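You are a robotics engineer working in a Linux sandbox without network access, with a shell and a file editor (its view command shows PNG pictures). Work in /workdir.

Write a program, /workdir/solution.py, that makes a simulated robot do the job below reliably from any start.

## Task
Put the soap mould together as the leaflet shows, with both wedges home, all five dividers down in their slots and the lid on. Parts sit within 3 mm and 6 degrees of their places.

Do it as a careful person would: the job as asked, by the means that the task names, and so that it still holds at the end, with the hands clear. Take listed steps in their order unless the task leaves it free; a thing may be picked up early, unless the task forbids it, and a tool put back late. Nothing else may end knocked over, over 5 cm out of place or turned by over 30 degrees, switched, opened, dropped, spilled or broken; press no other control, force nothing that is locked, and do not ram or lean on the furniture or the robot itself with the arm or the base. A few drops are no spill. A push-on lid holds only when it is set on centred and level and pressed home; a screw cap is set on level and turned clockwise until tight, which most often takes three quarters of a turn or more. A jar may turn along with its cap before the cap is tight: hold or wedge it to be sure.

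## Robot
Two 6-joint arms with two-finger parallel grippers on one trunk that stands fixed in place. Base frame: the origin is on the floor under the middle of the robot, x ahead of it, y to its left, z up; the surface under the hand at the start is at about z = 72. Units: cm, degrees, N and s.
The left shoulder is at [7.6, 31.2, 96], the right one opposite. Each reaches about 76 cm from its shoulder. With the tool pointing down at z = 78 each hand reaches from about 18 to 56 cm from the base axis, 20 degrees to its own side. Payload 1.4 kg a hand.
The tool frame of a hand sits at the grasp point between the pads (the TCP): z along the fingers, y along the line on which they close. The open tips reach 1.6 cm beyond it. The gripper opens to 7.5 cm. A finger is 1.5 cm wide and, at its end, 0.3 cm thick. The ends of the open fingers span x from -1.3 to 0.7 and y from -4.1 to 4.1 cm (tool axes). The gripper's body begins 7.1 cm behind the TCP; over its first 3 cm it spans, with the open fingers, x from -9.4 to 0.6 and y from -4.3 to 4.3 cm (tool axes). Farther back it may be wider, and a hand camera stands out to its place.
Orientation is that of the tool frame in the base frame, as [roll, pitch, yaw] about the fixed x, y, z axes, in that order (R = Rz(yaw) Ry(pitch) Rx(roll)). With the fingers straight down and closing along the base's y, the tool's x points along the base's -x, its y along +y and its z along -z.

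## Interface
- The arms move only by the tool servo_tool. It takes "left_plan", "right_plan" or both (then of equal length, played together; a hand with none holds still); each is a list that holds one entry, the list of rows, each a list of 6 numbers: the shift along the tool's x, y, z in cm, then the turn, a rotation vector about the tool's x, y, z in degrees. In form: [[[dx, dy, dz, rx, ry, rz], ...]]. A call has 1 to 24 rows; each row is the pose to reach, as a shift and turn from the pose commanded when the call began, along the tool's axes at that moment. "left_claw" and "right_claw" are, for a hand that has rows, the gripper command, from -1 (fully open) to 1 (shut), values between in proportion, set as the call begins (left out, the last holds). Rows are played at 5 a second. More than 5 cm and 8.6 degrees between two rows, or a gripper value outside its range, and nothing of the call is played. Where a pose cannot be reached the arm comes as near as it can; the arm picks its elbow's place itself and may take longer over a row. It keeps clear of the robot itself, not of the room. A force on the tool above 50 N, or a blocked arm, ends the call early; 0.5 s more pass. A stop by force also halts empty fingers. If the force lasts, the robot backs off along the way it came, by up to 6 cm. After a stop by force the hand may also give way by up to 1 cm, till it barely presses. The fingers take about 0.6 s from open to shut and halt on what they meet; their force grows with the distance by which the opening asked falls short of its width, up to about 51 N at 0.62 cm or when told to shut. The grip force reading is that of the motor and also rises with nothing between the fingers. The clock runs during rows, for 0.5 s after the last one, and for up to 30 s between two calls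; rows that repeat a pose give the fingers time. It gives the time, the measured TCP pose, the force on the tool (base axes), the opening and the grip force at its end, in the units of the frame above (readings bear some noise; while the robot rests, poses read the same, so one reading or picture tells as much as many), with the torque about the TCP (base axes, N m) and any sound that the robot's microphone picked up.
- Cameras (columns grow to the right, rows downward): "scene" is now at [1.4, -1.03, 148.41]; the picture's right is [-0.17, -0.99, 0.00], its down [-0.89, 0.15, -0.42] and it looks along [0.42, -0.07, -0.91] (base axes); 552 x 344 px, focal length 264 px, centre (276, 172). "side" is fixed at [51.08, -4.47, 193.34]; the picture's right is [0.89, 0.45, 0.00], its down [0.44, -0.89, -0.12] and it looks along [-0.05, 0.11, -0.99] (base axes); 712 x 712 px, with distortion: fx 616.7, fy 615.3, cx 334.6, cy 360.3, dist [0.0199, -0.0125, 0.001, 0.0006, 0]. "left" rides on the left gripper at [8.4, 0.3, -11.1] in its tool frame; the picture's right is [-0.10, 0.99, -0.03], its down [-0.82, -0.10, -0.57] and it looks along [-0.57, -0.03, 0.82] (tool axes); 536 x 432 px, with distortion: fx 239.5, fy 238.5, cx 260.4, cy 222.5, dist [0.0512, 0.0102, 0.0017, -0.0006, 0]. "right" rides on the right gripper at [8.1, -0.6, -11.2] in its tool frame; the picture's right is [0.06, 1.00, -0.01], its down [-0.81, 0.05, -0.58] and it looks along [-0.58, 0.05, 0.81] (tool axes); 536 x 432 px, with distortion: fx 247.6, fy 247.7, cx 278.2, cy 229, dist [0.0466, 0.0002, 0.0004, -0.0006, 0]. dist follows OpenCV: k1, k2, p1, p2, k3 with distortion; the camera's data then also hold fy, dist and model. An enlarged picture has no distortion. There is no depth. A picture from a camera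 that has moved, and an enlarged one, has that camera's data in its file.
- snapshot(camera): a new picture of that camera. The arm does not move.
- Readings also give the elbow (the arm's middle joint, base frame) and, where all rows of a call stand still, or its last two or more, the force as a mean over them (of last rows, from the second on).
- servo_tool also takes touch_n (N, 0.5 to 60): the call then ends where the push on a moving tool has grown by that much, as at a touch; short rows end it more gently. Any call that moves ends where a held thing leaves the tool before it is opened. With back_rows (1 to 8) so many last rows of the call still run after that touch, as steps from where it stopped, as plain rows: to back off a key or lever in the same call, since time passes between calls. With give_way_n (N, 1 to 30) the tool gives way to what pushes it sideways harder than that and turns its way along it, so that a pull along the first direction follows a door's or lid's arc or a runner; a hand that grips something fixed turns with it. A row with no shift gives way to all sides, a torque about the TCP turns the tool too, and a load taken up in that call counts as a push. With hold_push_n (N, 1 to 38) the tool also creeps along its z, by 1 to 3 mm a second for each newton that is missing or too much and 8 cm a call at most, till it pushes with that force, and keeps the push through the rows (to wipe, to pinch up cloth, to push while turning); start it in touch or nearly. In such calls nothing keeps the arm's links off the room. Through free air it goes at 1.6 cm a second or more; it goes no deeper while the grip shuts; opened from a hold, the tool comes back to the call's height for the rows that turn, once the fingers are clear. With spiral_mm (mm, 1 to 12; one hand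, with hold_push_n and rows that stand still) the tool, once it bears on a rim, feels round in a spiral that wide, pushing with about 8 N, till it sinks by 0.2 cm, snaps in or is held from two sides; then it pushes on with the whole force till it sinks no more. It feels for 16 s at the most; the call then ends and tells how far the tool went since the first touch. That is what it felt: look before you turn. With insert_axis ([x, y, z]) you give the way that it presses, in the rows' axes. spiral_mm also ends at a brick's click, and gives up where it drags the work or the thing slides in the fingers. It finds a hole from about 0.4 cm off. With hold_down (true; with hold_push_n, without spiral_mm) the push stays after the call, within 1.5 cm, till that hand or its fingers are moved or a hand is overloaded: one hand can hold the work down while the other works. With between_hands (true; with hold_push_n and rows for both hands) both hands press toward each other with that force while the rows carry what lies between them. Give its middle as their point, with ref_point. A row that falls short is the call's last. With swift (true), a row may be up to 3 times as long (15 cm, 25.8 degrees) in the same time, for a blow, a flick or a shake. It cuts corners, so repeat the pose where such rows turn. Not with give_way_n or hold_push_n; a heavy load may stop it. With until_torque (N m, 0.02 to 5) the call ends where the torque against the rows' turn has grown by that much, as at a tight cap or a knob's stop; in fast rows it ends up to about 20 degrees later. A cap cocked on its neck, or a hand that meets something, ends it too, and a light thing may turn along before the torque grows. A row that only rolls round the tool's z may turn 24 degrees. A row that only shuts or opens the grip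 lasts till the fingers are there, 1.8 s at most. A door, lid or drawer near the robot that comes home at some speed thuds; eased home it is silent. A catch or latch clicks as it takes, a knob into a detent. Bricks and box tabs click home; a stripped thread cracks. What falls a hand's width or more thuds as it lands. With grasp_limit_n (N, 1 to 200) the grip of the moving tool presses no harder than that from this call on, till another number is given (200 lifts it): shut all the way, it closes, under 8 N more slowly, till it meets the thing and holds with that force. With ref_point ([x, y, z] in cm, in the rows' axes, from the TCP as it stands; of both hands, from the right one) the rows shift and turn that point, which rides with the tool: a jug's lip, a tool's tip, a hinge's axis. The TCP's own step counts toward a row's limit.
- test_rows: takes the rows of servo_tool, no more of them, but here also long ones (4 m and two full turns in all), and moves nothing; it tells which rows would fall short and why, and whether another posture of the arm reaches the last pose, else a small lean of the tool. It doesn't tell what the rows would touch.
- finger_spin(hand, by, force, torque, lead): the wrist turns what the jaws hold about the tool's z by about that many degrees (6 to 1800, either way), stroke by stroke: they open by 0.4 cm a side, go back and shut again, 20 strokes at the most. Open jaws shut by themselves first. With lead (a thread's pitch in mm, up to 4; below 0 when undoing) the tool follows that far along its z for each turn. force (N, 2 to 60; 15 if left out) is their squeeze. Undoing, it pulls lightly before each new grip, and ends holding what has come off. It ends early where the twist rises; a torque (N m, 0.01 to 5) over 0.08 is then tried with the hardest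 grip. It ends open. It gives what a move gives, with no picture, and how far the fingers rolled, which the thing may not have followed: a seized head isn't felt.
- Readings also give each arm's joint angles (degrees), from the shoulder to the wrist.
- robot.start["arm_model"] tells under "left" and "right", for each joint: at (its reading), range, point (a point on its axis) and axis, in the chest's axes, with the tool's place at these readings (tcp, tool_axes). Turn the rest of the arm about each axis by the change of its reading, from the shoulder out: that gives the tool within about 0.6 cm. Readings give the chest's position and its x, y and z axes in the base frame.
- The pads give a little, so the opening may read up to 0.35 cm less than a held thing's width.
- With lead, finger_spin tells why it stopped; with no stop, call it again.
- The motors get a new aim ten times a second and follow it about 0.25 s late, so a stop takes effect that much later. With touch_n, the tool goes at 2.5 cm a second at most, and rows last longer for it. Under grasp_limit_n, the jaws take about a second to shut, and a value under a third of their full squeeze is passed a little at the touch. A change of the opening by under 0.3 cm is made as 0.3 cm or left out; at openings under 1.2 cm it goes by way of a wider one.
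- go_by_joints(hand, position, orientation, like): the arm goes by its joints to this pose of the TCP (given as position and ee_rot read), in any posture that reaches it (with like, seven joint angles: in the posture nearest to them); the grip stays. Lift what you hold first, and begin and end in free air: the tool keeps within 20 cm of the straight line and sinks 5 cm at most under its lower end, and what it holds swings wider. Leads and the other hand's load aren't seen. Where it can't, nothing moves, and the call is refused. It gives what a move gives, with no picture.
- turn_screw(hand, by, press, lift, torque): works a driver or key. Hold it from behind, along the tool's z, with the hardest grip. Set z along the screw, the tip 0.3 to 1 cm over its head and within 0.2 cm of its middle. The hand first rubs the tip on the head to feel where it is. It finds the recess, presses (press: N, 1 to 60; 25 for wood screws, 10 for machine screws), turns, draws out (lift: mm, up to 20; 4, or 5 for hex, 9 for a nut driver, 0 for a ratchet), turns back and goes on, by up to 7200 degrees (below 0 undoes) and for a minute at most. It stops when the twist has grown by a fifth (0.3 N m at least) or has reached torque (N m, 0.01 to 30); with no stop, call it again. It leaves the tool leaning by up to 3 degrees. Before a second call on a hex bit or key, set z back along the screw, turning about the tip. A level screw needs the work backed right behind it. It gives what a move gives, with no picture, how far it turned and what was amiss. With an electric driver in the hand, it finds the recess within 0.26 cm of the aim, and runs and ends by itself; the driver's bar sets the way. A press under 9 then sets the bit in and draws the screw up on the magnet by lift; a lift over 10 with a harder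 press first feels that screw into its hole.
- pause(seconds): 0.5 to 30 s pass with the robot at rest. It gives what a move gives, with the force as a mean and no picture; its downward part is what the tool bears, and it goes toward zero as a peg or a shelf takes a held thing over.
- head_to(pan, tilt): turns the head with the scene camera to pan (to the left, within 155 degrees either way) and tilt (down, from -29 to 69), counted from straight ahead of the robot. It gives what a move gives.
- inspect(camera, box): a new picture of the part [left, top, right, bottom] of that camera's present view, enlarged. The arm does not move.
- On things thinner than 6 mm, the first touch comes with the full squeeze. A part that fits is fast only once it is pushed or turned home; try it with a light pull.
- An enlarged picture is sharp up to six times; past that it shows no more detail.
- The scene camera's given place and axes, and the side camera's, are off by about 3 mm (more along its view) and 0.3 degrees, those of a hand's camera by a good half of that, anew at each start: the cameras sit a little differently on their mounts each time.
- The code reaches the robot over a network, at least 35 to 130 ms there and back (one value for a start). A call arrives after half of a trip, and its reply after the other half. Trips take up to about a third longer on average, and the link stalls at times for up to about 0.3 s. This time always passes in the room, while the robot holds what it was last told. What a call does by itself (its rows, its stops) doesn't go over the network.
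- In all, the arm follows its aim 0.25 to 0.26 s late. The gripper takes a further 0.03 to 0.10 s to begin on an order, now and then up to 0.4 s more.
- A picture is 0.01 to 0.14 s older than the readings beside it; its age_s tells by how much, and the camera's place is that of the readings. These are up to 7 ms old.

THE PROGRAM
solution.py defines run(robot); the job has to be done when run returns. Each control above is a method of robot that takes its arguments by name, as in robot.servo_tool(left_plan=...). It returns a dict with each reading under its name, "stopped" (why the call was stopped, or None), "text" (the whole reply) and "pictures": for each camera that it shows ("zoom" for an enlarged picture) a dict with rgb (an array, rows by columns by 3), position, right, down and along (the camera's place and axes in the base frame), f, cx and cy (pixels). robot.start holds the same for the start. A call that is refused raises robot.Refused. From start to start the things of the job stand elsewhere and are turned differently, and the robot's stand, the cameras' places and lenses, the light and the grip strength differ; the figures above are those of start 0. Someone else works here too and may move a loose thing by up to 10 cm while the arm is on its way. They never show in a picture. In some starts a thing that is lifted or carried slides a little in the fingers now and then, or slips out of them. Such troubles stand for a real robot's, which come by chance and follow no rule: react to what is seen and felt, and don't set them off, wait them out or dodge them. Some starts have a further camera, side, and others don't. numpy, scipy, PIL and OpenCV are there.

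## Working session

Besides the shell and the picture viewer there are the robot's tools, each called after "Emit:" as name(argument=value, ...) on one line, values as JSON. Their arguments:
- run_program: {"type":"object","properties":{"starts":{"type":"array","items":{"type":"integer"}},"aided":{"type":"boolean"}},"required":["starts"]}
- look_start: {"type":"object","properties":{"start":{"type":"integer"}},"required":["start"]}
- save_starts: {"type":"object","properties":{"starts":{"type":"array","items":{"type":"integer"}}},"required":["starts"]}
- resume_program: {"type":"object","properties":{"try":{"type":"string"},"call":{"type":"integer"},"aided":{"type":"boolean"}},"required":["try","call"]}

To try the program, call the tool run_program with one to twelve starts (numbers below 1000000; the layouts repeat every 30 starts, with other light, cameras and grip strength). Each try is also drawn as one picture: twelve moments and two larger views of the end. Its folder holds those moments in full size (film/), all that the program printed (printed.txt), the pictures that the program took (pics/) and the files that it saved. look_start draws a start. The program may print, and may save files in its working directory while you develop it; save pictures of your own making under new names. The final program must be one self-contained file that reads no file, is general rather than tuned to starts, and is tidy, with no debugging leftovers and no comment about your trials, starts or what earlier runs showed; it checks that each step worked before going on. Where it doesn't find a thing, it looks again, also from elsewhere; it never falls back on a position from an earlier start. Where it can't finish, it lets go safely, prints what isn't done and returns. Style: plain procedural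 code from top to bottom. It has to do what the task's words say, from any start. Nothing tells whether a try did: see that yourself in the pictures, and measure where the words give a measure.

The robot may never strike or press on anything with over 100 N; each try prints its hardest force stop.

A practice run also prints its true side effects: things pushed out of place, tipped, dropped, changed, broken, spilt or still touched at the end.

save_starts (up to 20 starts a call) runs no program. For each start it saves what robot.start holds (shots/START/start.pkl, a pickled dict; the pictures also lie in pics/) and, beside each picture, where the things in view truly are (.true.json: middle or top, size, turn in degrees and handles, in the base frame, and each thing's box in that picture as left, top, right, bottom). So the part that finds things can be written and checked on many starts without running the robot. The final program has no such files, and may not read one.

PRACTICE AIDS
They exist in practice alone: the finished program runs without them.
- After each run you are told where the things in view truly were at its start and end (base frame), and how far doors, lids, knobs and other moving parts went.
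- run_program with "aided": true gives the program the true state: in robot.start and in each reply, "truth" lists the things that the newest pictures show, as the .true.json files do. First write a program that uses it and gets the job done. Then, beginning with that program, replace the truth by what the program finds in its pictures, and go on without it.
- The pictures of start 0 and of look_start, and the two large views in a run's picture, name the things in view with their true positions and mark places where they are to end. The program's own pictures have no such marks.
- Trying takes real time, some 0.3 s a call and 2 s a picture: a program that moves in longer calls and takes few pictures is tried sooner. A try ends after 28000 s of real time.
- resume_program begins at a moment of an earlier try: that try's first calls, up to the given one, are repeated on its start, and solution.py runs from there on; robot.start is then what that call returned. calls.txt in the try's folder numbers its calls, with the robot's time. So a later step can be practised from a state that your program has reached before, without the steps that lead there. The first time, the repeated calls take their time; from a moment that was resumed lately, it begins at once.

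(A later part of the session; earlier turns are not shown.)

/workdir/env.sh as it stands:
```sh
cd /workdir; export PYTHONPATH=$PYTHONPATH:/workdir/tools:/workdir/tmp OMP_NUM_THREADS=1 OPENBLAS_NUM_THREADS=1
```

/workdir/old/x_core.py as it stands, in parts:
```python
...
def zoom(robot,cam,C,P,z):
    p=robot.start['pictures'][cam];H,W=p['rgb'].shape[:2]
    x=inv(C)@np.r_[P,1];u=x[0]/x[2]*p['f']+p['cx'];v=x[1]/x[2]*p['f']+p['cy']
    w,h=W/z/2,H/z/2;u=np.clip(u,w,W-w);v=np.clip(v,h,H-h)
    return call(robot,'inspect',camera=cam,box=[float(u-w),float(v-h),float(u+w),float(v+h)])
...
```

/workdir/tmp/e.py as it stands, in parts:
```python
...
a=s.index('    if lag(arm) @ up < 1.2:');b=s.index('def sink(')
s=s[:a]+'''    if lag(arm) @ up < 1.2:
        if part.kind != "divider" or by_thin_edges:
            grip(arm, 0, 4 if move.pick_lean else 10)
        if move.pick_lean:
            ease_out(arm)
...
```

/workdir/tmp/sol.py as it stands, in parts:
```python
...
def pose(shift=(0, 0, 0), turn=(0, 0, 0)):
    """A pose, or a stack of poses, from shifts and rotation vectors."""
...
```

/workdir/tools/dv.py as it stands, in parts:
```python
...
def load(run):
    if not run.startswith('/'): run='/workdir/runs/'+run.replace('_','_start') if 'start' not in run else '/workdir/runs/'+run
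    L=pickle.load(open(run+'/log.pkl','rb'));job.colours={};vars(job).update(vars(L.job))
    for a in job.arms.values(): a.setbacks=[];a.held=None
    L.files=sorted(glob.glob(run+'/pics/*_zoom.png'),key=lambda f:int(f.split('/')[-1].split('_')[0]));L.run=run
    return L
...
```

View /workdir/tmp/a.png

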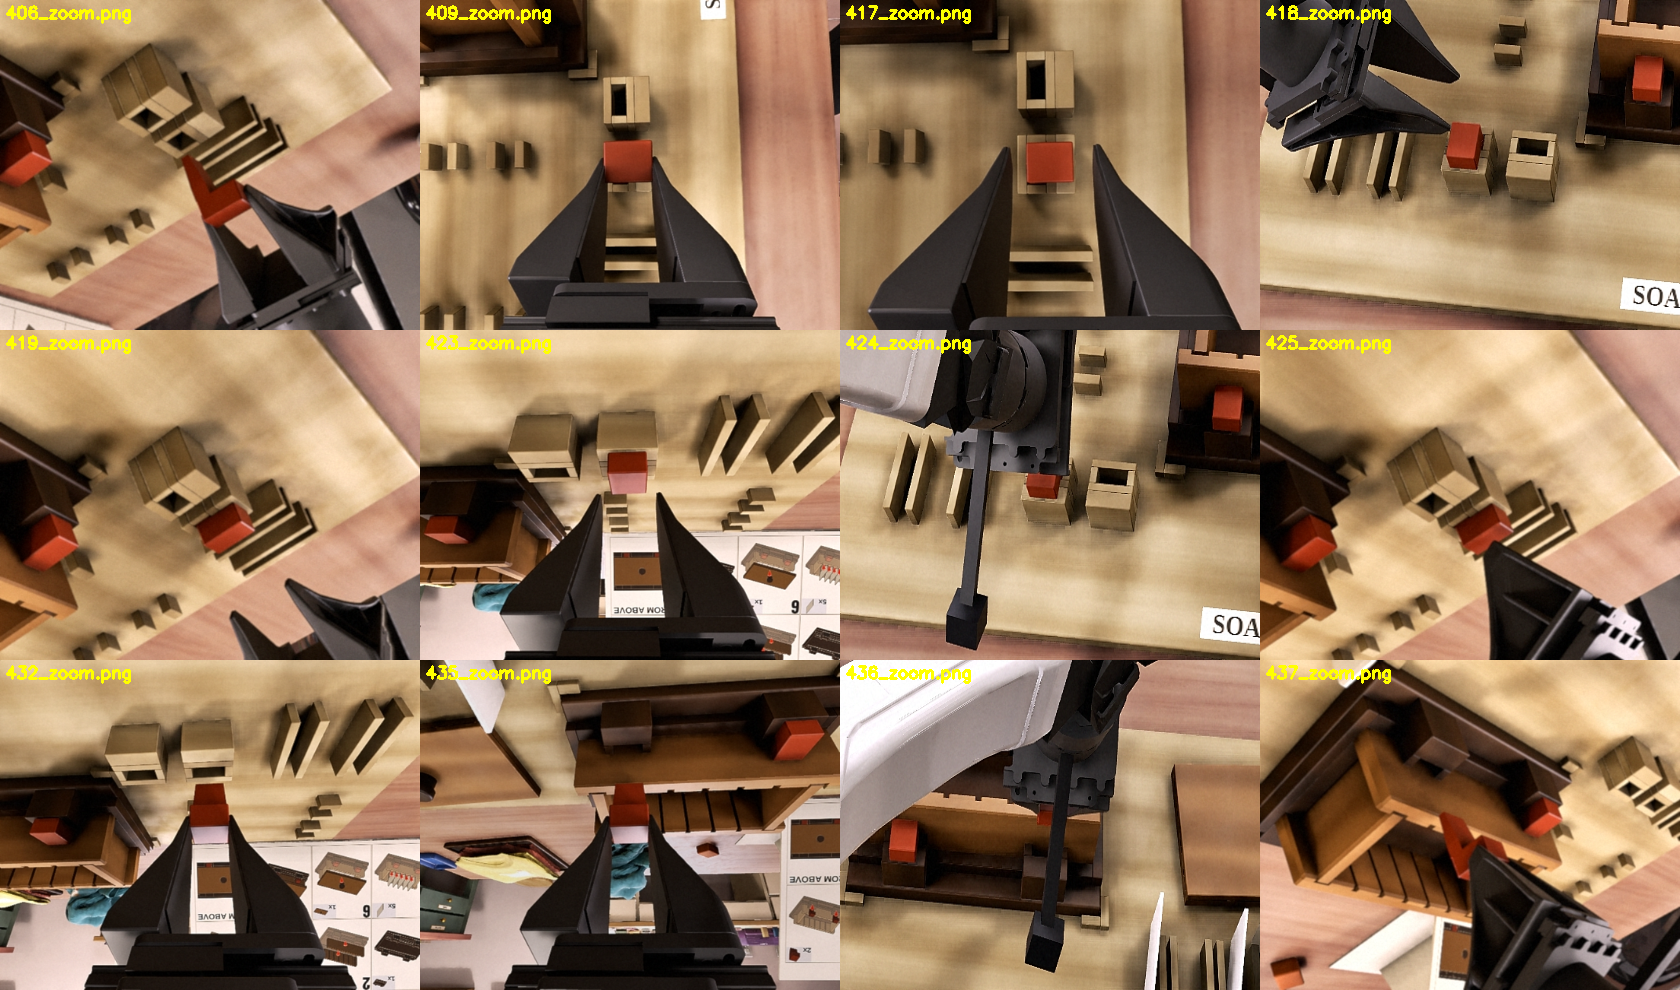

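Emit:
run_program(starts=[212,213,214,215,216,217])

```text
start 212: the program ran to its end; ended at 860 s after 688 calls; force stops 0; side effects: none; picture: runs/037_start212/film.png
truly, at the start (base frame, cm): slotted side middle [55.6, 41.9, 74.6], turned 104.0 degrees; slotted side middle [49.8, 40.5, 74.6], turned 104.0 degrees; end board middle [38.1, 44.4, 74.0], turned 104.0 degrees; end board middle [39.4, 39.1, 74.0], turned 104.0 degrees; divider middle [46.5, -5.5, 74.0], turned 106.0 degrees; divider middle [49.8, -10.2, 74.0], turned 104.0 degrees; divider middle [50.7, -14.3, 74.0], turned 104.0 degrees; divider middle [53.0, -16.7, 74.0], turned 105.0 degrees; divider middle [52.1, -21.0, 74.0], turned 111.0 degrees; wedge middle [40.7, 32.2, 73.7], turned -76.0 degrees; wedge middle [47.6, 16.2, 72.5], turned 156.0 degrees; mould lid middle [67.5, -4.1, 73.4], turned 16.0 degrees; toothpaste tube middle [57.0, -40.5, 77.6], turned -116.0 degrees; roll-on deodorant middle [71.2, -39.2, 75.5], turned -15.0 degrees; mould board middle [51.8, 12.9, 72.3], turned -76.0 degrees; mould base middle [57.6, 14.3, 73.7], turned -76.0 degrees
truly, at the end (base frame, cm): slotted side middle [53.2, 13.2, 76.2], turned 104.0 degrees; slotted side middle [62.2, 15.4, 76.2], turned -76.0 degrees; end board middle [55.5, 23.1, 76.7], turned 104.0 degrees; end board middle [59.8, 5.4, 76.7], turned 104.0 degrees; divider middle [56.3, 19.9, 76.7], turned 104.0 degrees; divider middle [57.0, 17.1, 76.7], turned 104.0 degrees; divider middle [58.3, 11.5, 76.7], turned 103.0 degrees; divider middle [59.0, 8.7, 76.7], turned 104.0 degrees; divider middle [57.6, 14.3, 76.7], turned 104.0 degrees; wedge middle [49.6, 18.9, 75.3], turned -76.0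 degrees; wedge middle [52.6, 6.4, 75.3], turned -76.0 degrees; mould lid middle [57.8, 14.4, 80.7], turned 104.0 degrees; toothpaste tube middle [57.0, -40.5, 77.6], turned -116.0 degrees

start 213: the program ran to its end; ended at 753 s after 652 calls; force stops 0; side effects: none; picture: runs/037_start213/film.png
truly, at the start (base frame, cm): slotted side middle [58.1, 34.5, 74.0], turned 91.0 degrees; slotted side middle [52.2, 34.4, 74.0], turned 91.0 degrees; end board middle [41.8, 40.6, 73.4], turned 91.0 degrees; end board middle [41.9, 35.2, 73.4], turned 91.0 degrees; divider middle [42.3, -8.3, 73.4], turned 100.0 degrees; divider middle [40.7, -13.3, 73.4], turned 91.0 degrees; divider middle [41.2, -18.7, 73.4], turned 91.0 degrees; divider middle [39.4, -21.4, 73.4], turned 96.0 degrees; divider middle [39.9, -25.2, 73.4], turned 92.0 degrees; wedge middle [44.4, 31.0, 73.2], turned -141.0 degrees; wedge middle [41.7, 22.9, 73.2], turned -89.0 degrees; mould lid middle [62.7, -20.0, 72.9], turned -154.0 degrees; cotton bud box middle [46.6, -46.8, 74.6], turned 37.0 degrees; mould board middle [48.2, 7.3, 71.9], turned -89.0 degrees; mould base middle [54.1, 7.4, 73.2], turned -89.0 degrees
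truly, at the end (base frame, cm): slotted side middle [49.4, 7.3, 75.5], turned 91.0 degrees; slotted side middle [58.7, 7.6, 75.5], turned -89.0 degrees; end board middle [54.0, 16.4, 76.0], turned 91.0 degrees; end board middle [54.2, -1.5, 76.0], turned 91.0 degrees; divider middle [54.0, 13.1, 76.0], turned 91.0 degrees; divider middle [54.0, 10.3, 76.0], turned 91.0 degrees; divider middle [54.1, 4.6, 76.0], turned 92.0 degrees; divider middle [54.2, 1.7, 76.0], turned 91.0 degrees; divider middle [54.1, 7.5, 76.0], turned 91.0 degrees; wedge middle [47.3, 13.8, 74.6], turned -89.0 degrees; wedge middle [47.4, 1.0, 74.6], turned -89.0 degrees; mould lid middle [54.1, 7.5, 79.8], turned -89.0 degrees; cotton bud box middle [46.6, -46.8, 74.6], turned 37.0 degrees

start 214: the program ran to its end; ended at 900 s after 687 calls; force stops 0; side effects: none; picture: runs/037_start214/film.png
truly, at the start (base frame, cm): slotted side middle [63.5, 5.9, 71.6], turned 78.0 degrees; slotted side middle [57.7, 7.1, 71.6], turned 78.0 degrees; end board middle [48.8, 15.7, 71.0], turned 78.0 degrees; end board middle [47.6, 10.4, 71.0], turned 78.0 degrees; divider middle [36.8, -36.1, 71.0], turned 74.0 degrees; divider middle [35.3, -38.8, 71.0], turned 78.0 degrees; divider middle [33.6, -41.4, 71.0], turned 78.0 degrees; divider middle [32.2, -45.3, 71.0], turned 91.0 degrees; divider middle [32.2, -49.4, 71.0], turned 70.0 degrees; wedge middle [40.6, -16.8, 69.2], turned -41.0 degrees; wedge middle [52.3, 4.6, 69.2], turned 165.0 degrees; mould lid middle [54.0, -44.0, 70.5], turned -175.0 degrees; mould board middle [47.4, -18.7, 69.5], turned -102.0 degrees; mould base middle [53.2, -20.0, 70.8], turned -102.0 degrees
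truly, at the end (base frame, cm): slotted side middle [48.7, -19.0, 73.1], turned 78.0 degrees; slotted side middle [57.8, -21.1, 73.1], turned 78.0 degrees; end board middle [51.3, -29.0, 73.6], turned -103.0 degrees; end board middle [55.2, -11.1, 73.6], turned 77.0 degrees; divider middle [54.6, -14.4, 73.6], turned 77.0 degrees; divider middle [53.9, -17.2, 73.6], turned 77.0 degrees; divider middle [53.3, -20.1, 73.6], turned 77.0 degrees; divider middle [52.0, -25.7, 73.6], turned 77.0 degrees; divider middle [52.7, -22.9, 73.6], turned 77.0 degrees; wedge middle [48.0, -12.2, 72.2], turned -102.0 degrees; wedge middle [45.2, -24.9, 72.2], turned -103.0 degrees; mould lid middle [53.3, -20.0, 77.3], turned 78.0 degrees; cotton bud box middle [65.5, 30.7, 72.2], turned 80.0 degrees; mould base middle [53.2, -20.0, 70.8], turned -102.0 degrees; mould board middle [47.4, -18.7, 69.5], turned -102.0 degrees
truly, parts that move: brown carton back bottom flap turns from 90 (shut) to 0 (open) degrees: 0 at the start, 0 to 0 on the way, 0 at the end

start 215: the program ran to its end; ended at 791 s after 609 calls; force stops 0; side effects: none; picture: runs/037_start215/film.png
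truly, at the start (base frame, cm): slotted side middle [55.4, 37.5, 73.2], turned 100.0 degrees; slotted side middle [49.8, 36.5, 73.2], turned 100.0 degrees; end board middle [38.9, 40.8, 72.6], turned 100.0 degrees; end board middle [39.8, 35.6, 72.6], turned 100.0 degrees; divider middle [45.7, -10.0, 72.6], turned 94.0 degrees; divider middle [46.3, -13.4, 72.6], turned 86.0 degrees; divider middle [47.8, -15.7, 72.6], turned 100.0 degrees; divider middle [49.5, -17.6, 72.6], turned 92.0 degrees; divider middle [49.6, -21.6, 72.6], turned 98.0 degrees; wedge middle [40.7, 29.1, 72.3], turned -80.0 degrees; wedge middle [45.7, 27.0, 70.6], turned 102.0 degrees; mould lid middle [65.7, -21.3, 72.0], turned 127.0 degrees; mould board middle [50.3, 10.2, 70.9], turned -80.0 degrees
truly, at the end (base frame, cm): slotted side middle [51.5, 10.4, 74.8], turned 100.0 degrees; slotted side middle [60.3, 12.0, 74.8], turned -79.0 degrees; end board middle [54.4, 19.7, 75.4], turned 100.0 degrees; end board middle [57.5, 2.7, 75.4], turned 100.0 degrees; divider middle [55.0, 16.6, 75.4], turned 100.0 degrees; divider middle [55.5, 13.9, 75.4], turned 100.0 degrees; divider middle [57.0, 5.8, 75.4], turned 100.0 degrees; divider middle [56.5, 8.5, 75.4], turned 100.0 degrees; divider middle [56.0, 11.2, 75.4], turned 100.0 degrees; wedge middle [48.5, 16.0, 73.9], turned -80.0 degrees; wedge middle [50.7, 3.9, 73.9], turned -80.0 degrees; mould lid middle [56.0, 11.3, 79.3], turned 100.0 degrees

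start 216: the program ran to its end; ended at 898 s after 705 calls; force stops 0; side effects: none; picture: runs/037_start216/film.png
truly, at the start (base frame, cm): slotted side middle [68.4, 6.0, 80.9], turned 76.0 degrees; slotted side middle [62.9, 7.4, 80.9], turned 76.0 degrees; end board middle [54.8, 15.6, 80.3], turned 76.0 degrees; end board middle [52.7, 7.9, 80.3], turned 62.0 degrees; divider middle [41.5, -29.0, 80.3], turned 78.0 degrees; divider middle [41.7, -34.0, 80.3], turned 67.0 degrees; divider middle [42.1, -38.1, 80.3], turned 63.0 degrees; divider middle [38.1, -40.8, 80.3], turned 89.0 degrees; divider middle [36.2, -48.5, 80.3], turned 84.0 degrees; wedge middle [49.3, -5.8, 78.3], turned -110.0 degrees; wedge middle [55.4, -2.5, 78.8], turned -142.0 degrees; mould lid middle [53.6, -49.1, 79.7], turned -139.0 degrees; mould board middle [52.7, -16.7, 78.6], turned -104.0 degrees; mould base middle [58.1, -18.0, 80.0], turned -104.0 degrees; toothpaste tube middle [21.9, -63.7, 84.0], turned -156.0 degrees
truly, at the end (base frame, cm): slotted side middle [51.2, -16.0, 82.4], turned 80.0 degrees; slotted side middle [59.8, -17.7, 82.4], turned -100.0 degrees; end board middle [54.0, -25.3, 83.0], turned -101.0 degrees; end board middle [57.1, -8.4, 83.0], turned 79.0 degrees; divider middle [56.0, -14.2, 83.0], turned 79.0 degrees; divider middle [54.6, -22.2, 83.0], turned 79.0 degrees; divider middle [55.5, -16.9, 83.0], turned 79.0 degrees; divider middle [55.0, -19.5, 83.0], turned 79.0 degrees; divider middle [56.5, -11.5, 83.0], turned 79.0 degrees; wedge middle [50.3, -9.7, 81.6], turned -101.0 degrees; wedge middle [48.1, -21.7, 81.6], turned -100.0 degrees; mould lid middle [55.6, -16.8, 87.0], turned -100.0 degrees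; toothpaste tube middle [21.9, -63.7, 84.0], turned -156.0 degrees; mould base middle [55.5, -16.9, 80.0], turned -100.0 degrees; mould board middle [49.9, -15.8, 78.6], turned -100.0 degrees
truly, parts that move: brown carton back bottom flap turns from 90 (shut) to 0 (open) degrees: 0 at the start, 0 to 0 on the way, 0 at the end; brown carton left bottom flap turns from 90 (shut) to 0 (open) degrees: 0 at the start, 0 to 0 on the way, 0 at the end; brown carton front bottom flap turns from 90 (shut) to 0 (open) degrees: 0 at the start, 0 to 0 on the way, 0 at the end

start 217: the program ran to its end; ended at 786 s after 593 calls; force stops 0; side effects: none; picture: runs/037_start217/film.png
truly, at the start (base frame, cm): slotted side middle [50.0, 38.8, 73.9], turned 104.0 degrees; slotted side middle [44.6, 37.4, 73.9], turned 104.0 degrees; end board middle [33.7, 41.0, 73.3], turned 104.0 degrees; end board middle [34.9, 36.0, 73.3], turned 104.0 degrees; divider middle [43.8, -4.2, 73.3], turned 115.0 degrees; divider middle [45.1, -8.7, 73.3], turned 103.0 degrees; divider middle [44.9, -12.0, 73.3], turned 97.0 degrees; divider middle [45.8, -16.4, 73.3], turned 98.0 degrees; divider middle [47.9, -19.8, 73.3], turned 93.0 degrees; wedge middle [36.2, 29.6, 73.1], turned -76.0 degrees; wedge middle [42.2, 26.7, 71.8], turned -151.0 degrees; mould lid middle [68.1, -16.6, 72.6], turned 134.0 degrees; toothpaste tube middle [18.6, 57.5, 77.0], turned 106.0 degrees; limescale remover spray bottle middle [33.7, 64.0, 83.8], turned 77.0 degrees; mould board middle [46.7, 11.6, 71.7], turned -76.0 degrees; mould base middle [52.1, 13.0, 73.1], turned -76.0 degrees
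truly, at the end (base frame, cm): slotted side middle [56.4, 14.1, 75.5], turned -76.0 degrees; slotted side middle [47.9, 11.9, 75.5], turned 104.0 degrees; end board middle [50.1, 21.2, 76.1], turned 104.0 degrees; end board middle [54.2, 4.7, 76.1], turned 104.0 degrees; divider middle [50.9, 18.2, 76.1], turned 104.0 degrees; divider middle [52.2, 13.0, 76.1], turned 104.0 degrees; divider middle [51.5, 15.6, 76.1], turned 104.0 degrees; divider middle [53.5, 7.8, 76.1], turned 104.0 degrees; divider middle [52.8, 10.4, 76.1], turned 104.0 degrees; wedge middle [44.5, 17.3, 74.6], turned -76.0 degrees; wedge middle [47.5, 5.5, 74.6], turned -76.0 degrees; mould lid middle [52.3, 13.1, 80.0], turned 104.0 degrees; limescale remover spray bottle middle [33.7, 64.0, 83.8], turned 77.0 degrees; toothpaste tube middle [18.6, 57.5, 77.0], turned 106.0 degrees; mould base middle [52.1, 13.0, 73.1], turned -76.0 degrees; mould board middle [46.7, 11.6, 71.7], turned -76.0 degrees
```

```bash
. /workdir/env.sh; cd /workdir; for r in runs/037_*; do echo "$r: printed [$(cat $r/printed.txt)] joints: $(grep go_by_joints $r/calls.txt | cut -d' ' -f1 | tr '\n' ' ')"; done
cat > tools/sheet.py <<'E'
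import sys,glob,cv2,numpy as np,os
run,st=sys.argv[1].split('_');idx=list(map(int,sys.argv[2:]))
fs=sorted(glob.glob(f'/workdir/runs/{run}_start{st}/pics/*zoom.png'),key=lambda f:int(os.path.basename(f).split('_')[0]));ims=[]
for i in idx:
    im=cv2.resize(cv2.imread(fs[i]),(320,250));cv2.putText(im,str(i),(5,18),0,0.6,(0,255,255),2);ims.append(im)
while len(ims)%5: ims.append(ims[0]*0)
cv2.imwrite('/workdir/tmp/a.png',np.vstack([np.hstack(ims[i:i+5]) for i in range(0,len(ims),5)]))
E
python tools/sheet.py 037_214 $(seq 19 3 76)
```

```text
runs/037_start212: printed [] joints: 
runs/037_start213: printed [] joints: 
runs/037_start214: printed [] joints: 66 
runs/037_start215: printed [] joints: 561 
runs/037_start216: printed [] joints: 
runs/037_start217: printed [] joints: 
```

View /workdir/tmp/a.png

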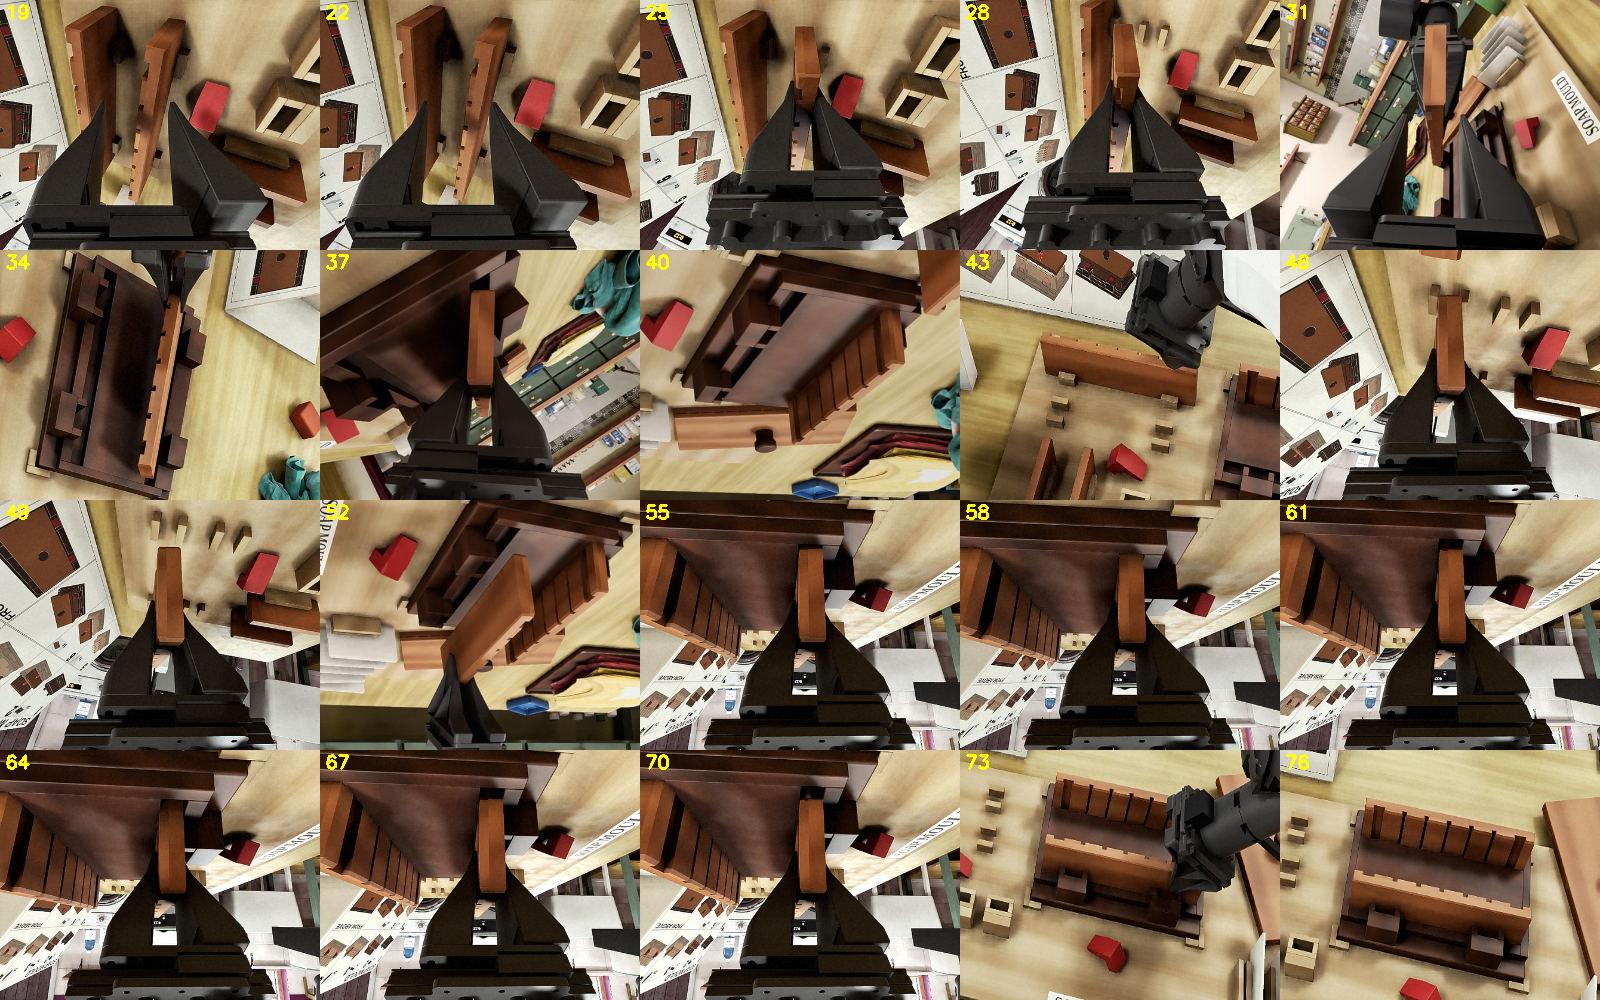

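```bash
. /workdir/env.sh; cd /workdir; python - <<'E'
import glob,cv2,numpy as np,os
def pics(r): return sorted(glob.glob(f'/workdir/runs/{r}/pics/*zoom.png'),key=lambda f:int(os.path.basename(f).split('_')[0]))
fs=pics('037_start214')
def crop(i,box):
    im=cv2.imread(fs[i]);h,w=im.shape[:2];l,t,r,b=(np.array(box)*[w,h,w,h]).astype(int)
    im=cv2.resize(im[t:b,l:r],(640,500),interpolation=cv2.INTER_CUBIC);cv2.putText(im,str(i),(5,20),0,0.7,(0,255,255),2);return im
cv2.imwrite('tmp/a.png',np.vstack([np.hstack([crop(76,(.15,.1,.85,.8)),crop(40,(.35,.15,.9,.75))]),np.hstack([crop(37,(.3,.1,.75,.65)),crop(49,(.3,.1,.75,.65))])]))
E
```

```text
(no output)
```

View /workdir/tmp/a.png

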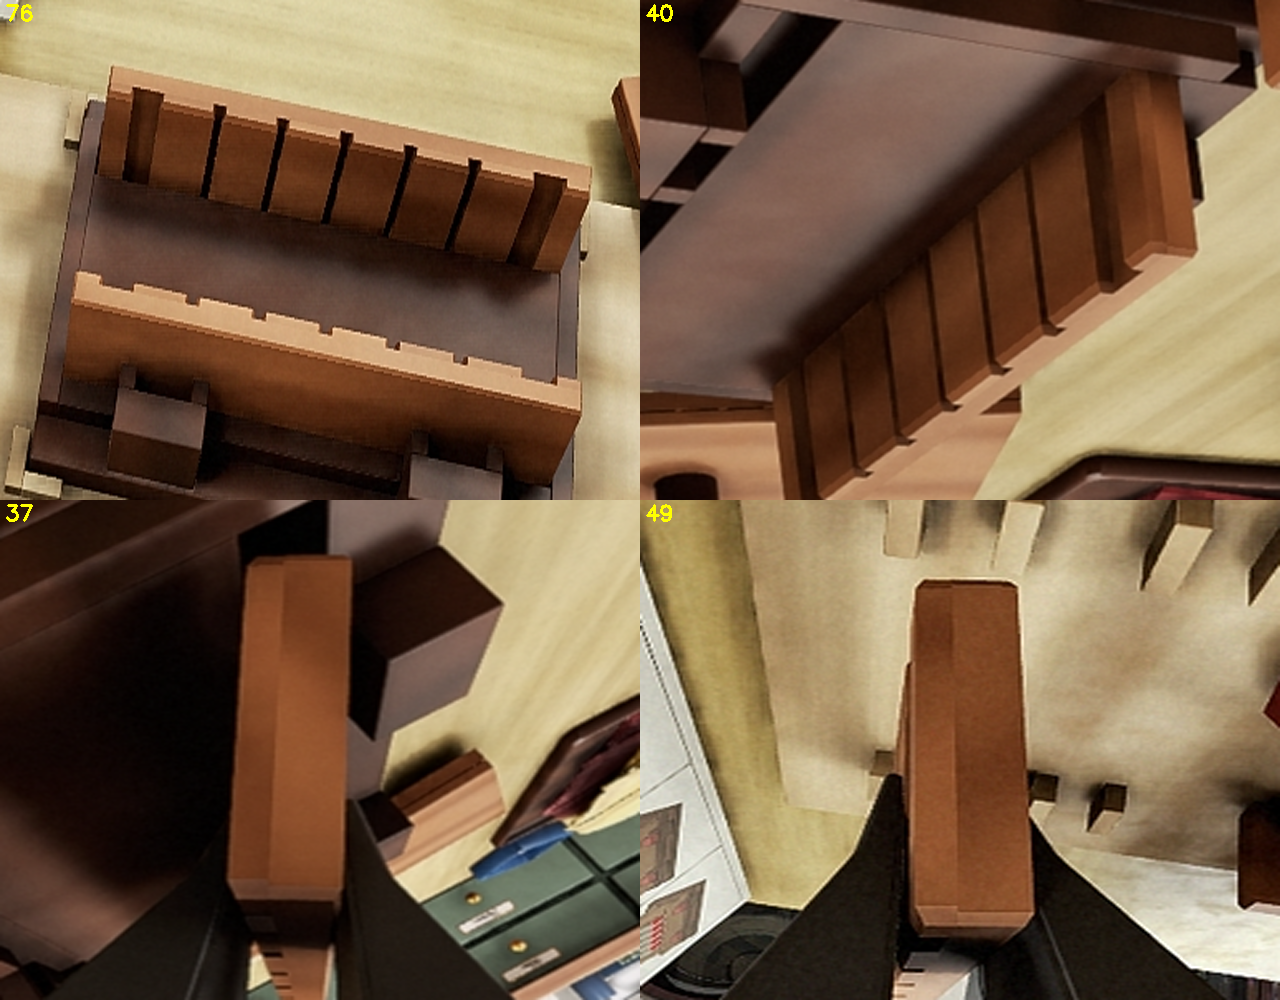

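```bash
. /workdir/env.sh; cd /workdir; echo 214: $(head -66 runs/037_start214/calls.txt | grep -c inspect); k=$(head -561 runs/037_start215/calls.txt | grep -c inspect); echo 215: $k; python tools/sheet.py 037_215 $(seq $((k-16)) 2 $((k+2)))
```

```text
214: 29
215: 262
```

View /workdir/tmp/a.png

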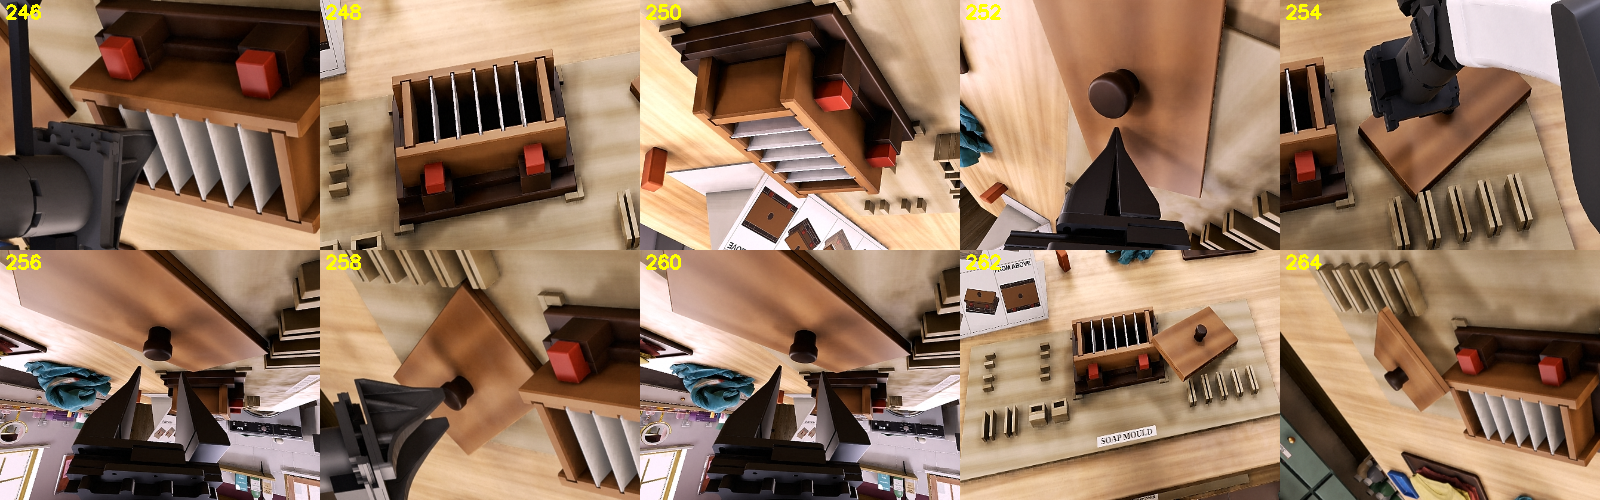

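Emit:
run_program(starts=[218,219,220,221,222,223])

```text
start 218: the program ran to its end; ended at 773 s after 608 calls; force stops 0; side effects: none; picture: runs/038_start218/film.png
truly, at the start (base frame, cm): slotted side middle [60.6, 17.8, 77.7], turned 87.0 degrees; slotted side middle [55.1, 18.1, 77.7], turned 87.0 degrees; end board middle [45.7, 24.7, 77.1], turned 87.0 degrees; end board middle [45.4, 19.6, 77.1], turned 87.0 degrees; divider middle [41.8, -22.2, 77.1], turned 84.0 degrees; divider middle [39.9, -29.0, 77.1], turned 88.0 degrees; divider middle [40.2, -32.9, 77.1], turned 87.0 degrees; divider middle [41.0, -35.0, 77.1], turned 87.0 degrees; divider middle [40.8, -38.9, 77.1], turned 87.0 degrees; wedge middle [48.7, 9.6, 75.5], turned 100.0 degrees; wedge middle [44.4, 8.1, 76.8], turned -93.0 degrees; mould lid middle [55.3, -31.6, 76.5], turned 78.0 degrees; toothpaste tube middle [33.5, 41.8, 80.7], turned 30.0 degrees; mould board middle [49.5, -7.1, 75.4], turned -93.0 degrees; mould base middle [55.1, -7.4, 76.8], turned -93.0 degrees
truly, at the end (base frame, cm): slotted side middle [50.8, -7.1, 79.3], turned 87.0 degrees; slotted side middle [59.5, -7.6, 79.3], turned -93.0 degrees; end board middle [55.6, 1.1, 79.9], turned 86.0 degrees; end board middle [54.7, -15.8, 79.9], turned -94.0 degrees; divider middle [55.3, -4.7, 79.9], turned 86.0 degrees; divider middle [55.5, -2.0, 79.9], turned 86.0 degrees; divider middle [55.2, -7.4, 79.9], turned 86.0 degrees; divider middle [54.9, -12.7, 79.9], turned 86.0 degrees; divider middle [55.0, -10.0, 79.9], turned 86.0 degrees; wedge middle [48.5, -13.0, 78.4], turned -93.0 degrees; wedge middle [49.2, -1.0, 78.4], turned -93.0 degrees; mould lid middle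 [55.2, -7.2, 83.9], turned 87.0 degrees; toothpaste tube middle [33.5, 41.8, 80.7], turned 30.0 degrees

start 219: the program ran to its end; ended at 652 s after 526 calls; force stops 0; side effects: none; picture: runs/038_start219/film.png
truly, at the start (base frame, cm): slotted side middle [54.3, 2.6, 73.3], turned 79.0 degrees; slotted side middle [48.6, 3.7, 73.3], turned 79.0 degrees; end board middle [39.8, 12.0, 72.7], turned 79.0 degrees; end board middle [38.6, 4.1, 72.7], turned 78.0 degrees; divider middle [28.9, -38.8, 72.7], turned 82.0 degrees; divider middle [27.6, -41.6, 72.7], turned 79.0 degrees; divider middle [28.1, -44.2, 72.7], turned 75.0 degrees; divider middle [25.9, -49.6, 72.7], turned 79.0 degrees; divider middle [25.1, -53.7, 72.7], turned 79.0 degrees; wedge middle [37.0, 0.1, 72.5], turned -101.0 degrees; wedge middle [42.5, -3.0, 70.9], turned -177.0 degrees; mould lid middle [42.3, -56.4, 72.2], turned 166.0 degrees; mould base middle [44.8, -22.9, 72.5], turned -101.0 degrees; mould board middle [39.0, -21.7, 71.2], turned -101.0 degrees
truly, at the end (base frame, cm): slotted side middle [40.3, -21.9, 74.8], turned 79.0 degrees; slotted side middle [49.3, -23.8, 74.8], turned -101.0 degrees; end board middle [43.0, -31.6, 75.3], turned 78.0 degrees; end board middle [46.6, -14.1, 75.3], turned 78.0 degrees; divider middle [45.9, -17.3, 75.3], turned 78.0 degrees; divider middle [44.7, -22.8, 75.3], turned 78.0 degrees; divider middle [45.4, -20.1, 75.3], turned 78.0 degrees; divider middle [44.2, -25.6, 75.3], turned 78.0 degrees; divider middle [43.7, -28.4, 75.3], turned 78.0 degrees; wedge middle [39.5, -15.4, 73.9], turned -101.0 degrees; wedge middle [37.0, -27.8, 73.9], turned -101.0 degrees; mould lid middle [44.8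, -22.8, 79.0], turned 79.0 degrees; mould base middle [44.7, -22.9, 72.5], turned -101.0 degrees; mould board middle [39.0, -21.7, 71.2], turned -101.0 degrees

start 220: the program ran to its end; ended at 805 s after 655 calls; force stops 0; side effects: none; picture: runs/038_start220/film.png
truly, at the start (base frame, cm): slotted side middle [46.7, 27.4, 76.3], turned 100.0 degrees; slotted side middle [41.1, 26.4, 76.3], turned 100.0 degrees; end board middle [30.2, 30.8, 75.7], turned 100.0 degrees; end board middle [31.1, 25.6, 75.7], turned 100.0 degrees; divider middle [36.4, -15.5, 75.7], turned 99.0 degrees; divider middle [37.9, -21.9, 75.7], turned 100.0 degrees; divider middle [37.5, -24.8, 75.7], turned 99.0 degrees; divider middle [37.4, -28.3, 75.7], turned 97.0 degrees; divider middle [39.9, -33.7, 75.7], turned 100.0 degrees; wedge middle [38.3, 15.2, 74.2], turned -147.0 degrees; wedge middle [37.0, 22.2, 74.2], turned -64.0 degrees; mould lid middle [53.2, -30.3, 75.1], turned 91.0 degrees; mould board middle [41.3, 0.0, 74.1], turned -80.0 degrees; mould base middle [46.9, 1.0, 75.4], turned -80.0 degrees; roll-on deodorant middle [41.9, 53.1, 77.3], turned -131.0 degrees; mould leaflet middle [63.9, 45.4, 85.2], turned -80.0 degrees
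truly, at the end (base frame, cm): slotted side middle [51.3, 1.7, 77.8], turned -80.0 degrees; slotted side middle [42.5, 0.3, 77.8], turned 100.0 degrees; end board middle [48.4, -7.6, 78.4], turned 99.0 degrees; end board middle [45.5, 9.5, 78.4], turned 99.0 degrees; divider middle [46.1, 6.4, 78.4], turned 99.0 degrees; divider middle [47.4, -1.7, 78.4], turned 99.0 degrees; divider middle [47.9, -4.5, 78.4], turned 99.0 degrees; divider middle [46.5, 3.7, 78.4], turned 99.0 degrees; divider middle [46.9, 1.0, 78.4], turned 99.0 degrees; wedge middle [41.6, -6.2, 77.0], turned -80.0 degrees; wedge middle [39.5, 6.0, 77.0], turned -80.0 degrees; mould lid middle [47.0, 1.0, 82.3], turned 100.0 degrees; roll-on deodorant middle [41.9, 53.1, 77.3], turned -131.0 degrees; mould leaflet middle [63.9, 45.4, 85.2], turned -80.0 degrees

start 221: the program ran to its end; ended at 944 s after 741 calls; force stops 0; side effects: none; picture: runs/038_start221/film.png
truly, at the start (base frame, cm): slotted side middle [65.5, 12.5, 78.9], turned 86.0 degrees; slotted side middle [59.9, 12.9, 78.9], turned 86.0 degrees; end board middle [50.5, 19.7, 78.4], turned 86.0 degrees; end board middle [50.1, 14.5, 78.4], turned 86.0 degrees; divider middle [46.4, -27.2, 78.4], turned 74.0 degrees; divider middle [45.1, -34.3, 78.4], turned 92.0 degrees; divider middle [45.2, -36.6, 78.4], turned 86.0 degrees; divider middle [46.8, -39.4, 78.4], turned 85.0 degrees; divider middle [45.1, -42.7, 78.4], turned 82.0 degrees; wedge middle [55.0, 9.1, 77.0], turned 168.0 degrees; wedge middle [47.7, -10.6, 77.0], turned -24.0 degrees; mould lid middle [67.0, -46.5, 77.5], turned 81.0 degrees; mould board middle [53.9, -12.5, 76.8], turned -94.0 degrees; mould base middle [59.5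, -12.8, 78.1], turned -94.0 degrees; conditioner bottle middle [58.2, 38.8, 83.8], turned 10.0 degrees
truly, at the end (base frame, cm): slotted side middle [55.2, -12.5, 80.5], turned 86.0 degrees; slotted side middle [64.0, -13.2, 80.5], turned -94.0 degrees; end board middle [60.3, -4.3, 81.0], turned 86.0 degrees; end board middle [59.1, -21.4, 81.0], turned 86.0 degrees; divider middle [59.7, -12.9, 81.0], turned 85.0 degrees; divider middle [59.9, -10.1, 81.0], turned 85.0 degrees; divider middle [59.3, -18.3, 81.0], turned 85.0 degrees; divider middle [59.5, -15.6, 81.0], turned 85.0 degrees; divider middle [60.0, -7.5, 81.0], turned 86.0 degrees; wedge middle [52.8, -18.5, 79.6], turned -94.0 degrees; wedge middle [53.7, -6.4, 79.6], turned -94.0 degrees; mould lid middle [59.7, -12.8, 84.8], turned 86.0 degrees; conditioner bottle middle [58.2, 38.8, 83.8], turned 10.0 degrees

start 222: the program ran to its end; ended at 823 s after 631 calls; force stops 0; side effects: none; picture: runs/038_start222/film.png
truly, at the start (base frame, cm): slotted side middle [58.6, 26.3, 77.0], turned 93.0 degrees; slotted side middle [52.7, 26.0, 77.0], turned 93.0 degrees; end board middle [42.0, 31.8, 76.4], turned 93.0 degrees; end board middle [42.2, 24.1, 76.4], turned 92.0 degrees; divider middle [43.5, -16.9, 76.4], turned 93.0 degrees; divider middle [44.7, -25.2, 76.4], turned 106.0 degrees; divider middle [43.9, -27.9, 76.4], turned 93.0 degrees; divider middle [43.5, -30.5, 76.4], turned 89.0 degrees; divider middle [46.1, -34.3, 76.4], turned 95.0 degrees; wedge middle [42.3, 19.4, 76.1], turned -87.0 degrees; wedge middle [42.7, 8.0, 74.9], turned -37.0 degrees; mould lid middle [58.3, -26.4, 75.8], turned -89.0 degrees; mould board middle [49.8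, -1.4, 74.7], turned -87.0 degrees; mould base middle [55.7, -1.1, 76.1], turned -87.0 degrees; conditioner bottle middle [45.8, 53.8, 81.5], turned 40.0 degrees
truly, at the end (base frame, cm): slotted side middle [51.2, -1.3, 78.5], turned 93.0 degrees; slotted side middle [60.5, -0.9, 78.5], turned -87.0 degrees; end board middle [56.4, -10.1, 79.1], turned -87.0 degrees; end board middle [55.4, 7.9, 79.1], turned 93.0 degrees; divider middle [55.5, 4.6, 79.1], turned 93.0 degrees; divider middle [56.0, -4.0, 79.1], turned 92.0 degrees; divider middle [56.2, -6.8, 79.1], turned 92.0 degrees; divider middle [55.7, 1.8, 79.1], turned 93.0 degrees; divider middle [55.9, -1.1, 79.1], turned 93.0 degrees; wedge middle [48.7, 4.9, 77.7], turned -87.0 degrees; wedge middle [49.5, -7.9, 77.7], turned -87.0 degrees; mould lid middle [56.0, -1.0, 83.1], turned -87.0 degrees; conditioner bottle middle [45.8, 53.8, 81.5], turned 40.0 degrees; roll-on deodorant middle [44.5, -57.8, 77.9], turned 0.0 degrees; mould leaflet middle [76.3, 38.1, 85.8], turned -86.0 degrees

start 223: the program ran to its end; ended at 1047 s after 780 calls; force stops 0; side effects: none; picture: runs/038_start223/film.png
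truly, at the start (base frame, cm): slotted side middle [65.7, 24.5, 79.3], turned 92.0 degrees; slotted side middle [59.8, 24.3, 79.3], turned 92.0 degrees; end board middle [49.2, 30.2, 78.7], turned 92.0 degrees; end board middle [49.4, 24.8, 78.7], turned 92.0 degrees; divider middle [49.2, -19.1, 78.7], turned 92.0 degrees; divider middle [48.2, -26.5, 78.7], turned 93.0 degrees; divider middle [50.5, -31.0, 78.7], turned 84.0 degrees; divider middle [50.4, -33.4, 78.7], turned 92.0 degrees; divider middle [50.2, -36.1, 78.7], turned 88.0 degrees; wedge middle [49.4, 17.9, 78.4], turned -88.0 degrees; wedge middle [53.6, 19.9, 77.2], turned 24.0 degrees; mould lid middle [73.2, -28.4, 78.1], turned -32.0 degrees; mould board middle [56.5, -3.0, 77.0], turned -88.0 degrees
truly, at the end (base frame, cm): slotted side middle [58.0, -2.8, 80.9], turned 92.0 degrees; slotted side middle [67.2, -2.5, 80.9], turned -88.0 degrees; end board middle [62.9, -11.7, 81.5], turned -88.0 degrees; end board middle [62.2, 6.3, 81.5], turned 92.0 degrees; divider middle [62.3, 3.0, 81.5], turned 92.0 degrees; divider middle [62.7, -5.5, 81.5], turned 92.0 degrees; divider middle [62.5, 0.2, 81.5], turned 92.0 degrees; divider middle [62.6, -2.7, 81.5], turned 92.0 degrees; divider middle [62.8, -8.3, 81.5], turned 92.0 degrees; wedge middle [55.6, 3.4, 80.0], turned -88.0 degrees; wedge middle [56.1, -9.3, 80.0], turned -88.0 degrees; mould lid middle [62.7, -2.7, 85.4], turned -88.0 degrees
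```

```bash
. /workdir/env.sh; cd /workdir; for r in runs/038_*; do echo "$r: printed [$(cat $r/printed.txt)] joints: $(grep go_by_joints $r/calls.txt | cut -d' ' -f1 | tr '\n' ' ')"; done
cat > tmp/lid.py <<'E'
import glob,pickle,numpy as np
np.set_printoptions(precision=2,suppress=True,linewidth=200)
V=[];T=[];first=True
for f in sorted(glob.glob('/workdir/runs/0[23][0-9]_*/log.pkl')):
    try: L=pickle.load(open(f,'rb'))
    except Exception as e: continue
    lids=[p for p in getattr(L.job,'parts',[]) if p.kind=='lid' and p.place]
    if not lids: continue
    v=lids[0].pose[:2,3];V.append(v)
    base=lid=None
    for name,kw,r in L.log[-60:]:
        for t in r.get('truth') or []:
            if first: print(t);first=False
            if t.get('name')=='mould base': base=t
            if t.get('name')=='mould lid': lid=t
    if base and lid:
        k=[k for k in base if 'turn' in k][0]
        d=np.subtract(lid['middle'],base['middle']);z=(d[0]+1j*d[1])*np.exp(-1j*np.radians(base[k]))
        T.append([z.real,z.imag,*v])
V=np.array(V);T=np.array(T)
print('vision',len(V),V.mean(0),V.std(0),np.sort(np.hypot(*V.T))[-8:])
if len(T): print('truth',len(T),T.mean(0),T.std(0),np.sort(np.hypot(*T.T[:2]))[-10:])
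E
python tmp/lid.py
```

```text
runs/038_start218: printed [] joints: 
runs/038_start219: printed [] joints: 
runs/038_start220: printed [] joints: 
runs/038_start221: printed [] joints: 139 
runs/038_start222: printed [] joints: 
runs/038_start223: printed [] joints: 59 144 
{'name': 'slotted side', 'centre': [52.1, -1.1, 77.7], 'size': [21.2, 1.4, 6.1], 'yaw': 91.0, 'tilt': 0, 'foot_top_z': [74.6, 80.8]}Traceback (most recent call last):
  File "/workdir/tmp/lid.py", line 17, in <module>
    k=[k for k in base if 'turn' in k][0]
      ~~~~~~~~~~~~~~~~~~~~~~~~~~~~~~~~^^^
IndexError: list index out of range
```

```bash
. /workdir/env.sh; cd /workdir; sed -i "s/k=\[k for k in base if 'turn' in k\]\[0\]/k='yaw'/; s/\['middle'\]/['centre']/g" tmp/lid.py; python tmp/lid.py | tail -2; for x in "221 139" "223 59" "223 144"; do set -- $x; echo $1: $(head -$2 runs/038_start$1/calls.txt | grep -c inspect); done
```

```text
vision 38 [-0.02  0.07] [0.06 0.05] [0.13 0.13 0.13 0.14 0.14 0.15 0.15 0.18]
truth 38 [-0.03  0.11 -0.02  0.07] [0.07 0.07 0.06 0.05] [0.2  0.2  0.2  0.2  0.22 0.22 0.22 0.22 0.28 0.28]
221: 62
223: 27
223: 61
```

```bash
. /workdir/env.sh; cd /workdir; python tools/sheet.py 038_221 54 57 60 62 65; cp tmp/a.png tmp/b1.png; python tools/sheet.py 038_223 21 23 25 27 30 52 55 58 61 64; python -c "
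import cv2,numpy as np
cv2.imwrite('tmp/a.png',np.vstack([cv2.imread('tmp/b1.png'),cv2.imread('tmp/a.png')]))"
```

```text
(no output)
```

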